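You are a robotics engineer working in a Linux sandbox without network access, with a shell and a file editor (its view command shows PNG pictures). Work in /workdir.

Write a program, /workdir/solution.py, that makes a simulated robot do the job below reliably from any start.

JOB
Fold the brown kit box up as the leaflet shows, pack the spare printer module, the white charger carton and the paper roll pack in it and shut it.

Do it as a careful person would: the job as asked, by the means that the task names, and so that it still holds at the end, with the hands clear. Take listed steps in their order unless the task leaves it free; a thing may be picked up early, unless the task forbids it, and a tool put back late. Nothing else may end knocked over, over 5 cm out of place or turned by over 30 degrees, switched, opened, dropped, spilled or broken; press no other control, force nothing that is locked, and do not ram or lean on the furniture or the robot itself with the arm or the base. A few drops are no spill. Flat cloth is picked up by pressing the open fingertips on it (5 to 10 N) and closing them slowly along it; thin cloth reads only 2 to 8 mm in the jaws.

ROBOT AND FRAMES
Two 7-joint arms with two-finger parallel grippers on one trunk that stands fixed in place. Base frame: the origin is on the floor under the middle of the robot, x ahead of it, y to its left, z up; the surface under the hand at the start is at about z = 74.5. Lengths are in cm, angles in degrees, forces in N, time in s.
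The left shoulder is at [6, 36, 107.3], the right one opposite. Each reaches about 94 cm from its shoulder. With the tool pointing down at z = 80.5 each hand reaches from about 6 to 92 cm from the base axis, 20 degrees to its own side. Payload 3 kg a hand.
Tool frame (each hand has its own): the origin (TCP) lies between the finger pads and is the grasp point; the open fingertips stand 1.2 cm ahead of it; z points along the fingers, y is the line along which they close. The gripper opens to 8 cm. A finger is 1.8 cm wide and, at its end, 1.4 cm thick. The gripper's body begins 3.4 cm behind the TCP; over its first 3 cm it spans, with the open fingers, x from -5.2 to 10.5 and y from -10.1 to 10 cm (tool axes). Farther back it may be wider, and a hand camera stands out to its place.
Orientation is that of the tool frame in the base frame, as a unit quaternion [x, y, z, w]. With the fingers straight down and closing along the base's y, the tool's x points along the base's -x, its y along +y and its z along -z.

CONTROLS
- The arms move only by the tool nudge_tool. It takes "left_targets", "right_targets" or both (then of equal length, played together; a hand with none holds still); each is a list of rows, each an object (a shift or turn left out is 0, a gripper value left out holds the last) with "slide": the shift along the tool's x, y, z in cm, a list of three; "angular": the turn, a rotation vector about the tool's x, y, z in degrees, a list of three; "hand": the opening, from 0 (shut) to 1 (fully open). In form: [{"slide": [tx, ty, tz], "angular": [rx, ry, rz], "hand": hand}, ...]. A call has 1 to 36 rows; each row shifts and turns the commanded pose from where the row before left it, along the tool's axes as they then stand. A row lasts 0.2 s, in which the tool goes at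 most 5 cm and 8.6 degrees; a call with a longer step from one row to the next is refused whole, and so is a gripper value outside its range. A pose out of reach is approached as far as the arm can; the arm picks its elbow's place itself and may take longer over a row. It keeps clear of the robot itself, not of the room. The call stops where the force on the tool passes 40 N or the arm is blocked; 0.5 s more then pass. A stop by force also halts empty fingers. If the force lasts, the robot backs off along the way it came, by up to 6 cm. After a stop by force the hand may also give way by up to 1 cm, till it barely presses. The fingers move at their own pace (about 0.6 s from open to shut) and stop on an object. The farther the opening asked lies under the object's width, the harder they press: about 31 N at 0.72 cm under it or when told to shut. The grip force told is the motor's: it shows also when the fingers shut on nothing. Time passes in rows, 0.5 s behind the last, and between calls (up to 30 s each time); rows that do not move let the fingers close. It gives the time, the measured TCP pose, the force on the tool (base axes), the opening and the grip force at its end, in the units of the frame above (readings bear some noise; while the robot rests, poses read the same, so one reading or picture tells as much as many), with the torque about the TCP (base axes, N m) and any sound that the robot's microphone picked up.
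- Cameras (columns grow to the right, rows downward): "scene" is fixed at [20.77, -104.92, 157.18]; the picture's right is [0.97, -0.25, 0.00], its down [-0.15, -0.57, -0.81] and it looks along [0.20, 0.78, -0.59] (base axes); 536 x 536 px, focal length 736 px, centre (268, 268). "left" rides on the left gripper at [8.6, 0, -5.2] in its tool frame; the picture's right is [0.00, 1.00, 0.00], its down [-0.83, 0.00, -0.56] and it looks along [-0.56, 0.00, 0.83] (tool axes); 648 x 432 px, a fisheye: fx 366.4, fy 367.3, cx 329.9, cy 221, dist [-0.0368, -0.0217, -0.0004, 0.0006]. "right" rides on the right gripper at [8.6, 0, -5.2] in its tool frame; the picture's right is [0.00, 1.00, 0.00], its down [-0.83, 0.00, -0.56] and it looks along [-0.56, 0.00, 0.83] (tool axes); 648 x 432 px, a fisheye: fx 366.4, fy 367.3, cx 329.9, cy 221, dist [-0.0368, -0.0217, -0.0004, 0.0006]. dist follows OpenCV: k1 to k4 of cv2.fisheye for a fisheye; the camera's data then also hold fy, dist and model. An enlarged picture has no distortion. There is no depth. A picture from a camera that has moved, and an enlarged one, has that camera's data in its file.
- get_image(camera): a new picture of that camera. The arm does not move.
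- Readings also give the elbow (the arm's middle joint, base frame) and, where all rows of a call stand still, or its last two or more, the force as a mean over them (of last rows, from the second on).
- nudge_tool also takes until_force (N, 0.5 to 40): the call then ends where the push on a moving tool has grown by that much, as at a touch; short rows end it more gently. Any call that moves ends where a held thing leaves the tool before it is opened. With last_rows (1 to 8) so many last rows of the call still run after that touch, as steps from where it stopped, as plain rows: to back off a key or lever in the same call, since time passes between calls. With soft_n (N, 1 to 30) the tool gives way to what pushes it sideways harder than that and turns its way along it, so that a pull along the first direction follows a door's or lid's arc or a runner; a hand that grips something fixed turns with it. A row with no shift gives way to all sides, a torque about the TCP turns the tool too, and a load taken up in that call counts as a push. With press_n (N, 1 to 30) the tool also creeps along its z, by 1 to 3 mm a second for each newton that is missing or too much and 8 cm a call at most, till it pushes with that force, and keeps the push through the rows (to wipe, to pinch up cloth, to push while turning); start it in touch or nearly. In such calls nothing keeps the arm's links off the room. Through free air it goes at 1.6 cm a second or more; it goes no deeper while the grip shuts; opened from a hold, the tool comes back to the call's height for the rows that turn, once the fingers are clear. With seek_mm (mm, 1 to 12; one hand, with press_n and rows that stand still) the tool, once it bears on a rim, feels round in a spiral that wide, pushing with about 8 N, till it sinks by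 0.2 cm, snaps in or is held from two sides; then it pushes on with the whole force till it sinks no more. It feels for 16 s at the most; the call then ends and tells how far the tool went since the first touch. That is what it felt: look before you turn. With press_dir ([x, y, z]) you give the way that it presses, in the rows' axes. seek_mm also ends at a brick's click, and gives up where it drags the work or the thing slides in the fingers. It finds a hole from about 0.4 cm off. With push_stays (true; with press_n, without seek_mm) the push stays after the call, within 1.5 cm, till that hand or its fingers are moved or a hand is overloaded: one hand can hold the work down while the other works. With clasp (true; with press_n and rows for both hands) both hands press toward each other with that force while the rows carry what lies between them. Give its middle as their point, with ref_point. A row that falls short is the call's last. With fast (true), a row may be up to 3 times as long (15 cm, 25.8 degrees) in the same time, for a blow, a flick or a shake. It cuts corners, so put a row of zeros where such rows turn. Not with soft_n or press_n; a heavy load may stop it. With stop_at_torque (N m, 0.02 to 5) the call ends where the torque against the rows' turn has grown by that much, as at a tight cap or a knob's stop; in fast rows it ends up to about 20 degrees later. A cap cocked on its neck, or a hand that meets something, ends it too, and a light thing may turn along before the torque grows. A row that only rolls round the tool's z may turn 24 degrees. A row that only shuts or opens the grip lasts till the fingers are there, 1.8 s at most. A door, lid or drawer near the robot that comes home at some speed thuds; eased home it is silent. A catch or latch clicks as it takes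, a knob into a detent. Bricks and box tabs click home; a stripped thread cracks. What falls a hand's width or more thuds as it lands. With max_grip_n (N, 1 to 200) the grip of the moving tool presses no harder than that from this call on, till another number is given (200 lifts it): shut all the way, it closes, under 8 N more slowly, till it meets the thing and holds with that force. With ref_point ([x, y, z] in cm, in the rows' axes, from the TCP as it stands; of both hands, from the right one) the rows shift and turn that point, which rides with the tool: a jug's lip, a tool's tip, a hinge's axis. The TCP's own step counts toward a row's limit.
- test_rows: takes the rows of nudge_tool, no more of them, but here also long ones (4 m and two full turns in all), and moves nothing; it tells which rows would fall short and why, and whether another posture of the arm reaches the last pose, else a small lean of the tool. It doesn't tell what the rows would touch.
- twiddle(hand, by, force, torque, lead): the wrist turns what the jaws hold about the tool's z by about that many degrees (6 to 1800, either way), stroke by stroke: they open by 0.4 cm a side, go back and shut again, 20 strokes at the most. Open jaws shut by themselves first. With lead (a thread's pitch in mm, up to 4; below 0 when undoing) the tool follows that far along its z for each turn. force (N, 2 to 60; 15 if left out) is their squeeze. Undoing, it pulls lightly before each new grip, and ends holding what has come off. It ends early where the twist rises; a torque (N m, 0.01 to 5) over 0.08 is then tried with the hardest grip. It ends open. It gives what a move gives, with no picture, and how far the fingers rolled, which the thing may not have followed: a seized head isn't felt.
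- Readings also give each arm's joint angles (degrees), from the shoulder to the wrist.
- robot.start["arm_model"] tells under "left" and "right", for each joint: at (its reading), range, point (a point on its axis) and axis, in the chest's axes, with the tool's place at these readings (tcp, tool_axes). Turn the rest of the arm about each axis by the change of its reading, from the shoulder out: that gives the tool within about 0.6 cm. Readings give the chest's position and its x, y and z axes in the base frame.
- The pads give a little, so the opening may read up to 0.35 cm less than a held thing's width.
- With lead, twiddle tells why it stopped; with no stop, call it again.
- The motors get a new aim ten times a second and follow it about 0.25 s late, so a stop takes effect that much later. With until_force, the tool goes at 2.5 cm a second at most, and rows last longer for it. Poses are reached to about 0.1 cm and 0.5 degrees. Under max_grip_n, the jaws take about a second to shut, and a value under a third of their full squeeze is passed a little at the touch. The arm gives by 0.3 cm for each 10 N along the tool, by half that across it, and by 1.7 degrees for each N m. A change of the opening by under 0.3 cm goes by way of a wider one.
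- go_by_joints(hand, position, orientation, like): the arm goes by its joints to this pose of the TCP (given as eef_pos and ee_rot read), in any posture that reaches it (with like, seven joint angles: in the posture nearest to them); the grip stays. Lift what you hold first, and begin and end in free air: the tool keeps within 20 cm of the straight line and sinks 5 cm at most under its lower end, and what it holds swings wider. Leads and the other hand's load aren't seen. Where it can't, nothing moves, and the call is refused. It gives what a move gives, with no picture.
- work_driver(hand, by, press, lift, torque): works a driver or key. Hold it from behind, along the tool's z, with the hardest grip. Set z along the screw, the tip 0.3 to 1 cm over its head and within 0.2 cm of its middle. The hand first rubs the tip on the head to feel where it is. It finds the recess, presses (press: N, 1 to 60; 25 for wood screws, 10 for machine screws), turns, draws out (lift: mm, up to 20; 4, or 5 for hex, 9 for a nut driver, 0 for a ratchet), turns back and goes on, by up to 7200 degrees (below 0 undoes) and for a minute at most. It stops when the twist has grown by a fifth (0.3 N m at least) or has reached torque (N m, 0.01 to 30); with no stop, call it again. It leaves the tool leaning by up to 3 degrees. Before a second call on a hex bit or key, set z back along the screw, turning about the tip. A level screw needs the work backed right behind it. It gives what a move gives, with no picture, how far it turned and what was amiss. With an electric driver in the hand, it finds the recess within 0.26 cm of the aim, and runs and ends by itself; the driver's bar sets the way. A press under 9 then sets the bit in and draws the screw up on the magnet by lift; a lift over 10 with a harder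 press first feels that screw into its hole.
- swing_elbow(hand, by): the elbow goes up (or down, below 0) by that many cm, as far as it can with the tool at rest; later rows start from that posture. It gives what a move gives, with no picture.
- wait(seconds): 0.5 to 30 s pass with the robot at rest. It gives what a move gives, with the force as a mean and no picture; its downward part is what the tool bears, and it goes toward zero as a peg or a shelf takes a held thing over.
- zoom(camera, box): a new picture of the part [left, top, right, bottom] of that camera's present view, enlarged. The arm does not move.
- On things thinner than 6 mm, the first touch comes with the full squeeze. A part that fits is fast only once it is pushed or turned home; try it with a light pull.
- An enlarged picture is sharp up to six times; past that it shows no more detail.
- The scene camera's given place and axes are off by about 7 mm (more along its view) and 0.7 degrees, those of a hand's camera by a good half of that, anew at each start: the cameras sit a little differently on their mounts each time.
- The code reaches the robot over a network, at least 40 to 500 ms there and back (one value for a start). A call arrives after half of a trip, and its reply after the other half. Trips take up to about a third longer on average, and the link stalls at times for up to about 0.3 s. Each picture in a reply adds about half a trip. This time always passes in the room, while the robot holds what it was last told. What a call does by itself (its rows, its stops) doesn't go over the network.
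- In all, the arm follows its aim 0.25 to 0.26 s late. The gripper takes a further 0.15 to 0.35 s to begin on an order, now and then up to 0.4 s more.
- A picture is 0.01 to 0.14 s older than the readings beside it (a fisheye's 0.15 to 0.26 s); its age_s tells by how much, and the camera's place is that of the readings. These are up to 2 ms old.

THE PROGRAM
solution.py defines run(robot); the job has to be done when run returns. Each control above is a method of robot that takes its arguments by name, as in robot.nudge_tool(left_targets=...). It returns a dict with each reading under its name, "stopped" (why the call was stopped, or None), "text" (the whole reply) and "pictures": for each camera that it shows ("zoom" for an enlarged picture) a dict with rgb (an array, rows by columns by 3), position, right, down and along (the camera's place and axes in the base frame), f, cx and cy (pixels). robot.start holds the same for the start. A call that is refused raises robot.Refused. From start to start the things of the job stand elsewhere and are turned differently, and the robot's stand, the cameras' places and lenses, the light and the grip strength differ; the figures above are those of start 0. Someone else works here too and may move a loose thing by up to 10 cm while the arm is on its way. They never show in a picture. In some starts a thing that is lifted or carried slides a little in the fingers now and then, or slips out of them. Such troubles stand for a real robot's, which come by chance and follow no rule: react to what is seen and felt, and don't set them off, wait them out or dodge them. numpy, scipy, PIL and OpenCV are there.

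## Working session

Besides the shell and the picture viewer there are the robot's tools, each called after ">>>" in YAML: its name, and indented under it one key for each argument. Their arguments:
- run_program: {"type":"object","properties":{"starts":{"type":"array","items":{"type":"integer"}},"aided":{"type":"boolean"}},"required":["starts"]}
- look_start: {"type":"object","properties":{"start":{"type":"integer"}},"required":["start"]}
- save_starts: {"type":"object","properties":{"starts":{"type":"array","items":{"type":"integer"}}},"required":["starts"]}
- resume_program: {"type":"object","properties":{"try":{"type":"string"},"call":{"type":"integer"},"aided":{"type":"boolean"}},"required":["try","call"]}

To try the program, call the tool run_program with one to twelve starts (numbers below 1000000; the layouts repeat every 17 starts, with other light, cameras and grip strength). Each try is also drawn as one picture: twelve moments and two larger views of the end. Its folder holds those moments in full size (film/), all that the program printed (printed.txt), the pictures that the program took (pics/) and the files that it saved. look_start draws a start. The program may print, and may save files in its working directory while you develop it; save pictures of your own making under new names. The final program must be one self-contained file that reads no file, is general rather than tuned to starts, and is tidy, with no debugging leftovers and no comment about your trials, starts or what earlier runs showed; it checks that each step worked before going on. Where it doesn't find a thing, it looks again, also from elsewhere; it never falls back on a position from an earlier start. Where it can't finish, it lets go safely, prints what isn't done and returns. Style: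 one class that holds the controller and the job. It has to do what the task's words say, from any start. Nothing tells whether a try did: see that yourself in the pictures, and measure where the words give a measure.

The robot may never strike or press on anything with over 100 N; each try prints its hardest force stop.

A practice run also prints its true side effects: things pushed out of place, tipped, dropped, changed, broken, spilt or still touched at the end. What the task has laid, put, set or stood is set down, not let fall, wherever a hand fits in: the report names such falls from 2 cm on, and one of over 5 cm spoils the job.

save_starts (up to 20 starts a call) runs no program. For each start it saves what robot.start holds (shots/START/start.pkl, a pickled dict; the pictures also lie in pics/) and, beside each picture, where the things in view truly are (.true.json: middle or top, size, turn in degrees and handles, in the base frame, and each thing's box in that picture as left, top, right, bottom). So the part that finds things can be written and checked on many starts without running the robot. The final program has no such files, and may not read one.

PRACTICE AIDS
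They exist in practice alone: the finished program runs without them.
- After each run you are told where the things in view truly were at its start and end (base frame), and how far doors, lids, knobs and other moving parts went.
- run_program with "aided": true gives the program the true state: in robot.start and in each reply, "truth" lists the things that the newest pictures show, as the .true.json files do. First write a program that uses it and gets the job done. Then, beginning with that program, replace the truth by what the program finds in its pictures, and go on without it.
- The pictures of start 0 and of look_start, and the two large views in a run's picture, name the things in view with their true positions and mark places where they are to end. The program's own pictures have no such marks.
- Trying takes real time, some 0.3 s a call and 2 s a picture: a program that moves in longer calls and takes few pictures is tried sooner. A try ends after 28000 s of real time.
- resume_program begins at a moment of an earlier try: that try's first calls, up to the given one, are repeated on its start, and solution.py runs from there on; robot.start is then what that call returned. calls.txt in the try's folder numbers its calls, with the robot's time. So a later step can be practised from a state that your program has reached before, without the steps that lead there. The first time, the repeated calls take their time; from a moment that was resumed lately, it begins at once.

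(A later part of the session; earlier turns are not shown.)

```bash
cd /workdir && ls && cat base.py && cat main.py
```

```text
base.py
last.sh
main.py
ortho.py
pics
runs
shots
solution.py
start0
import numpy as np, json, cv2
from scipy.spatial.transform import Rotation as Rot
np.set_printoptions(suppress=True,linewidth=200)
DOWN=np.array([0,0,-1.])
def unit(v):
    v=np.asarray(v,float); return v/np.linalg.norm(v)
def frame(z,x):
    z=unit(z); x=np.asarray(x,float); x=unit(x-z*(x@z)); return np.column_stack([x,np.cross(z,x),z])
def rot(axis,deg): return Rot.from_rotvec(unit(axis)*deg,degrees=True).as_matrix()
def cs(a): return np.cos(np.radians(a)),np.sin(np.radians(a))
HANDS=('left','right')
class Ctl:
    def __init__(s,robot):
        s.robot=robot; s.r=robot.start; s.cmd={h:s.pose(h) for h in HANDS}; s.find(); s.n=0
    def pose(s,h):
        return np.array(s.r[h+'_eef_pos'],float), Rot.from_quat(s.r[h+'_ee_rot']).as_matrix()
    def force(s,h): return np.array(s.r.get(h+'_mean force',s.r[h+'_force']),float)
    def rows(s,p,R,way,step=4.0,turn=8.0):
        out=[]
        for w in way:
            q,Q=np.array(w[0],float),w[1]
            rv=Rot.from_matrix(R.T@Q).as_rotvec(degrees=True)
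            n=max(1,int(np.ceil(max(np.linalg.norm(q-p)/step,np.linalg.norm(rv)/turn))))
            for i in range(n):
                row={'slide':list(R.T@(q-p)/(n-i)),'angular':list(rv/n)}
                if len(w)>2 and w[2] is not None: row['hand']=w[2]
                p=p+(q-p)/(n-i); R=R@Rot.from_rotvec(rv/n,degrees=True).as_matrix()
                out.append((row,p,R))
        return out
    def move(s,step=4.0,turn=8.0,left=None,right=None,rest=0,**kw):
        rows={h:s.rows(*s.cmd[h],w,step,turn) for h,w in (('left',left),('right',right)) if w}
        n=max(len(v) for v in rows.values())+rest
        for v in rows.values(): v+=[({},*v[-1][1:])]*(n-len(v))
        for i in range(0,n,36):
            s.r=s.robot.nudge_tool(**{h+'_targets':[x[0] for x in v[i:i+36]] for h,v in rows.items()},**kw); s.n+=1
            for h,v in rows.items():
                p,R=s.pose(h)
                if s.r['stopped']:
                    pts=[s.cmd[h]]+[x[1:] for x in v[i:i+36]]
                    best=None
                    for (a,A),(b,Bm) in zip(pts,pts[1:]):
                        t=np.clip((p-a)@(b-a)/max((b-a)@(b-a),1e-9),0,1); q=a+t*(b-a)
                        if best is None or np.linalg.norm(q-p)<best[0]: best=(np.linalg.norm(q-p),q,A@Rot.from_rotvec(t*Rot.from_matrix(A.T@Bm).as_rotvec()).as_matrix())
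                    s.cmd[h]=best[1:]
                else: s.cmd[h]=v[min(n,i+36)-1][1:]
                if 'press_n' in kw:
                    q,Q=s.cmd[h]; d=Q@unit(kw.get('press_dir',[0,0,1]))
                    s.cmd[h]=(q+d*((p-q)@d+kw['press_n']*.025),Q)
            if s.r['stopped']:
                if 'until_force' not in kw: print('STOP',s.r['stopped'])
                break
        return s.r
    def still(s,h,n=3,**kw): return s.move(**{h:[s.cmd[h]]},rest=n-1,**kw)
    def by(s,h,d,**kw):
        p,R=s.cmd[h]; return s.move(**{h:[(p+s.B@d,R)]},**kw)
    def hold(s,h,n=15):
        s.by(h,[0,0,-4],step=.4,until_force=3)
        s.still(h,6,press_n=n,push_stays=True,press_dir=list(s.cmd[h][1].T@DOWN))
    def cam_pose(s,pos,at,down):
        along=unit(np.array(at)-pos); d=np.array(down,float); d=unit(d-along*(d@along))
        C=np.column_stack([np.cross(d,along),d,along])
        T=np.column_stack([[0,1,0],[-.8272,0,-.562],[-.562,0,.8272]])
        R=Rot.from_matrix(C@T.T).as_matrix()
        return np.array(pos)-R@[8.6,0,-5.2],R
    def find(s):
        t=[t for t in s.r['truth'] if t['name']=='brown kit box'][0]
        a=np.radians(t['yaw']-180); s.B=Rot.from_euler('z',a).as_matrix(); s.o=np.array([*t['centre'][:2],74.5])
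    def P(s,x,y,z): return s.o+s.B@[x,y,z]
    def F(s,z,x): return s.B@frame(z,x)
    def pic(s,*cams):
        for c in cams: s.robot.get_image(camera=c); s.n+=1
    def log(s,tag='',hands=HANDS):
        r=s.r; o=[f"#{s.n} {r['time']:.0f}",tag]
        for h in hands:
            p,R=s.pose(h); o.append(f"{h[0]}{np.round(s.B.T@(p-s.o),2)} F{np.round(s.B.T@s.force(h),1)}")
            e=np.linalg.norm(p-s.cmd[h][0]); ea=Rot.from_matrix(R.T@s.cmd[h][1]).magnitude()*57.3
            if e>.6 or ea>3: o.append(f'ERR{e:.1f},{ea:.0f}')
        for t in sorted(r.get('truth',[]),key=lambda t:t['name']):
            if 'now' in t and abs(t['now'])>.5: o.append(f"{''.join(w[0] for w in t['name'][14:].split())}={t['now']:.0f}")
            if t['name']=='brown kit box': o.append(f"box{np.round(s.B.T@(t['centre']-s.o),1)} {t['yaw']:.0f} t{t['tilt']}")
        print(*o, 'stop' if r['stopped'] else '')
UP=-DOWN; X=np.array([1.,0,0]); Y=np.array([0,1.,0])
class Job(Ctl):
    def put(s,R,pt,w): return (s.P(*(np.array(w,float)-R@pt)),s.B@R)
    def loc(s,h,pt=(0,0,0),meas=False):
        p,R=s.pose(h) if meas else s.cmd[h]
        return s.B.T@(p+R@np.array(pt,float)-s.o)
    def ori(s,h): return s.B.T@s.cmd[h][1]
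    def turn_way(s,h,R):
        """intermediate orientations so that the wrist turns the way its range allows"""
        lo=70 if h=='right' else -45
        az=lambda M:(np.degrees(np.arctan2(M[1,0],M[0,0]))-lo)%360+lo
        a,b=az(s.cmd[h][1]),az(R)
        if abs(a-b)<120: return []
        return [frame(DOWN,[*cs((a+b)/2),0])]
    def fly(s,z=16,**goals):
        way={}
        for h,g in goals.items():
            p,R=s.cmd[h]; top=max(74.5+z,p[2],g[0][2]); a=np.array([*p[:2],max(p[2],74.5+z)]); b=np.array([*g[0][:2],max(g[0][2],74.5+z)])
            way[h]=[(a,R)]+[((a+b)/2,M) for M in s.turn_way(h,g[1])]+[(b,g[1],*g[2:]),g]
        s.move(**way,rest=1)
    def press(s,h,d,n): return dict(press_n=n,press_dir=list(s.cmd[h][1].T@s.B@d))
    def pin(s,h,x,y,R,opening=.6,n=22):
        s.fly(**{h:(*s.put(R,[0,0,1.2],[x,y,1.2]),opening)})
        s.hold(h,n)
    def unpin(s,h,up=3):
        s.by(h,[0,0,.9],step=.3); s.by(h,[0,0,up])
    def peel(s,h,H,u,L,side=1,gap=2.0,N=5,top=36,tilt=25):
        H=np.array(H,float); u=np.array(u,float); R0=frame(DOWN,u); v=R0[:,1]*side
        a=1.4+gap/2; A=np.array([-.9,a*side,1.2]); B=np.array([-.9,-a*side,1.2])
        psi=np.degrees(.26/(2*a)); rho=np.degrees(.6/(2*a))
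        def ori(roll,yaw,tl=0): return rot(np.cross(UP,u),tl)@rot(np.cross(u,v),yaw)@rot(np.cross(v,UP),roll)@R0
        R=ori(0,psi); W=H+u*(L+.6)+v*a; W[2]=.5
        s.fly(**{h:(*s.put(R,A,W+[0,0,1]),gap/8)})
        s.move(**{h:[s.put(R,A,W)]},step=.4,rest=2)
        for _ in range(2):
            low=min(s.loc(h,np.array([x,y,1.2]),True)[2] for x in (-.9,.9) for y in (-a,a))
            s.by(h,[0,0,.14-low],step=.12,rest=1)
        s.by(h,-u*1.6,step=.15,until_force=2.5); s.log('edge',[h])
        s.still(h,2,**s.press(h,-u,N)); s.log('press',[h])
        a0=s.loc(h,A); b0=s.loc(h,B); way=[]
        for roll,yaw,extra in ((.35,1,.01),(.7,1,.03),(1,1,.05),(1,.4,.08),(1,0,.12),(1,-.4,.08),(1,-1,.05)):
            R=ori(roll*rho,yaw*psi); lead=min((R@A)@u,(R@B)@u)
            way.append(s.put(R,B,b0+u*((a0-b0)@u-extra*5/L-lead+(R@B)@u)))
        s.move(**{h:way},**s.press(h,-u,N)); s.log(f'walk',[h]); print('   B',s.loc(h,B,True).round(2))
        C=B+[0,0,-.5]; c0=s.loc(h,C); t0=np.degrees(.6/L); way=[]
        for t in np.linspace(t0,top,10)[1:]:
            f=(t-t0)/(top-t0); R=ori(rho*max(0,1-1.5*f),-psi*min(1,3-3*f),tilt*f)
            way.append(s.put(R,C,c0+L*(u*(cs(t)[0]-cs(t0)[0])+UP*(cs(t)[1]-cs(t0)[1]))))
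        s.move(**{h:way},rest=1,**s.press(h,-u,N)); s.log('lift',[h])
    def arc(s,h,H,u,r,angles,tilt,hold=0):
        H=np.array(H,float); u=np.array(u,float); E=np.array([-.9,0,1.2]); way=[]
        for i,t in enumerate(angles):
            c,n=cs(t); tl=np.interp(i,[0,max(1,len(angles)-1)],np.broadcast_to(tilt,2)); rr=np.interp(i,[0,max(1,len(angles)-1)],np.broadcast_to(r,2))
            way.append(s.put(rot(np.cross(UP,u),tl)@frame(DOWN,u),E,H+rr*(c*u+n*UP)+.14*(n*u-c*UP)))
        s.move(**{h:way},rest=1+int(hold*5),step=1.5)
def run(robot):
    c=Job(robot)
    c.move(left=[(np.array([40,30,100.]),c.cmd['left'][1])])
    c.pin('right',0,0,frame(DOWN,-X),1,10); c.log('pin')
    p,R=c.cmd['right']
    c.move(right=[(p+[-2,-6,0],rot(UP,5)@R)],step=.7,turn=2,rest=1,**c.press('right',DOWN,10)); c.log('drag')
    c.unpin('right'); c.find(); c.log('free'); print(c.o)
    c.fly(right=c.put(frame(DOWN,X),[0,0,0],[12,-20,16]))
    c.pin('left',-5.3,1,frame(DOWN,-X)); c.log('pin')
    c.peel('right',[9.66,-1,.14],X,5.05,tilt=0,N=6)
    c.arc('right',[9.66,-1,.14],X,(4.6,4.2),np.linspace(42,115,12),(0,20)); c.log('arc')
    c.pic('scene')
```

View /workdir/runs/015_start0/film.png

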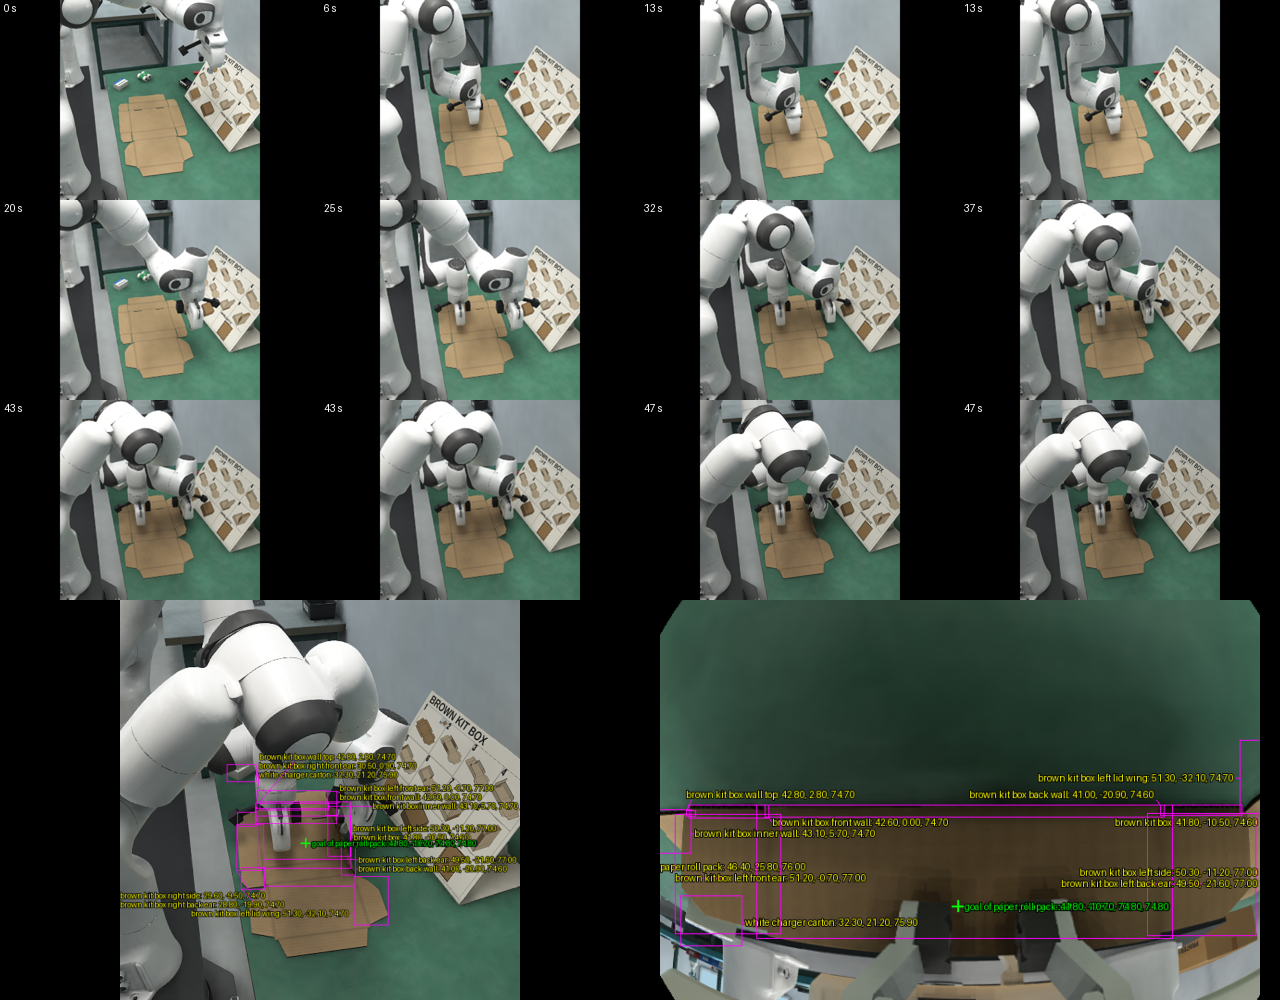

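```bash
cd /workdir && ls pics runs shots/0 shots/0/pics && cat runs/015_start0/printed.txt && cat runs/015_start0/calls.txt | cut -c1-200 && cat ortho.py
```

```text
pics:
leaf.png
o1.png
o2.png
scenes0.png
scenes1.png
v.png

runs:
002_start0
003_start0
004_start0
005_start0
006_start0
007_start0
008_start0
009_start0
010_start0
011_start0
012_start0
013_start0
014_start0
015_start0

shots/0:
pics
start.pkl

shots/0/pics:
000_left.json
000_left.png
000_left.true.json
000_right.json
000_right.png
000_right.true.json
000_scene.json
000_scene.png
000_scene.true.json
#4 8 pin l[-5.54 39.18 25.49] F[-0.1 -0.1  0. ] r[0.09 0.04 1.5 ] F[-2.  -2.3  9.3] box[0.  0.  0.1] 175 t0 
#5 11 drag l[-5.53 39.2  25.48] F[-0.6 -0.2  0.5] r[-1.24 -5.92  1.52] F[1.4 4.8 8.2] box[-0.1 -0.8  0.1] 175 t0 
#7 14 free l[-5.36 40.   25.47] F[ 0.3 -0.7  0.5] r[-1.24 -5.2   4.8 ] F[ 1.4 -0.1 -0.2] box[0.  0.  0.2] 175 t0 
[ 41.8 -10.4  74.5]
#11 27 pin l[-5.36  0.91  1.5 ] F[-5.2  6.3 20. ] r[ 12.13 -19.86  15.96] F[-0.3  0.1  0.1] box[0.  0.  0.1] 175 t0 
#16 37 edge r[15.76 -0.85  1.42] F[ 1.8 -0.1 -1.1] box[ 0.  -0.1  0.1] 175 t0 stop
#17 38 press r[15.72 -0.86  1.4 ] F[ 3.4 -0.5  0.2] box[ 0.  -0.1  0.1] 175 t0 
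#18 40 walk r[15.62 -0.63  1.63] F[ 4.4 -2.1 -1.5] box[ 0.  -0.1  0.1] 175 t0 ls=6 
   B [14.64  1.56  0.14]
#19 43 lift r[14.91 -0.77  3.69] F[ 2.9 -0.7 -2.3] box[ 0.  -0.1  0.1] 175 t0 ls=32 
#20 46 arc l[-5.33  0.87  1.52] F[-5.7  5.4 21.8] r[ 9.37 -0.81  4.82] F[ 3.1 -0.8  3.2] box[ 0.  -0.1  0.1] 175 t0 ls=114 
1 1.6 s nudge_tool
2 4.9 s nudge_tool
3 6.4 s nudge_tool
4 8.3 s nudge_tool
5 11.2 s nudge_tool
6 12.7 s nudge_tool
7 13.6 s nudge_tool
8 19.6 s nudge_tool
9 23.7 s nudge_tool
10 25.2 s nudge_tool
11 27.1 s nudge_tool
12 29.9 s nudge_tool
13 31.6 s nudge_tool
14 33.3 s nudge_tool
15 34.4 s nudge_tool
16 37.0 s nudge_tool
17 38.1 s nudge_tool
18 40.2 s nudge_tool
19 42.9 s nudge_tool
20 46.4 s nudge_tool
21 46.6 s get_image
import numpy as np, cv2, json, glob, sys
def project(c,P):
    d=P-np.array(c['position']); x=d@np.array(c['right']); y=d@np.array(c['down']); z=d@np.array(c['along'])
    if c.get('model')=='fisheye':
        r=np.hypot(x,y); t=np.arctan2(r,z); k=c['dist']; td=t*(1+k[0]*t**2+k[1]*t**4+k[2]*t**6+k[3]*t**8)
        s=td/np.maximum(r,1e-9); return c['cx']+c['f']*x*s, c['cy']+c['fy']*y*s
    return c['cx']+c['f']*x/z, c['cy']+c['f']*y/z
def ortho(f,o,yaw,xr,yr,s,z=74.8):
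    c=json.load(open(f[:-4]+'.json')); im=cv2.imread(f)
    X,Y=np.meshgrid(np.arange(xr[0],xr[1],1/s),np.arange(yr[1],yr[0],-1/s))
    a=np.radians(yaw); P=np.stack([o[0]+X*np.cos(a)-Y*np.sin(a),o[1]+X*np.sin(a)+Y*np.cos(a),X*0+z],-1)
    u,v=project(c,P)
    return cv2.remap(im,(u-.5).astype('f4'),(v-.5).astype('f4'),cv2.INTER_CUBIC)
def grid(im,xr,yr,s):
    for x in range(int(np.ceil(xr[0])),int(xr[1])+1):
        u=int(round((x-xr[0])*s)); cv2.line(im,(u,0),(u,8),(255,255,255),1); cv2.putText(im,str(x),(u-8,22),0,.4,(255,255,255),1)
        for y in range(int(np.ceil(yr[0])),int(yr[1])+1):
            v=int(round((yr[1]-y)*s)); cv2.circle(im,(u,v),1,(255,0,0),-1)
    for y in range(int(np.ceil(yr[0])),int(yr[1])+1):
        v=int(round((yr[1]-y)*s)); cv2.putText(im,str(y),(2,v+4),0,.4,(255,255,255),1)
    return im
```

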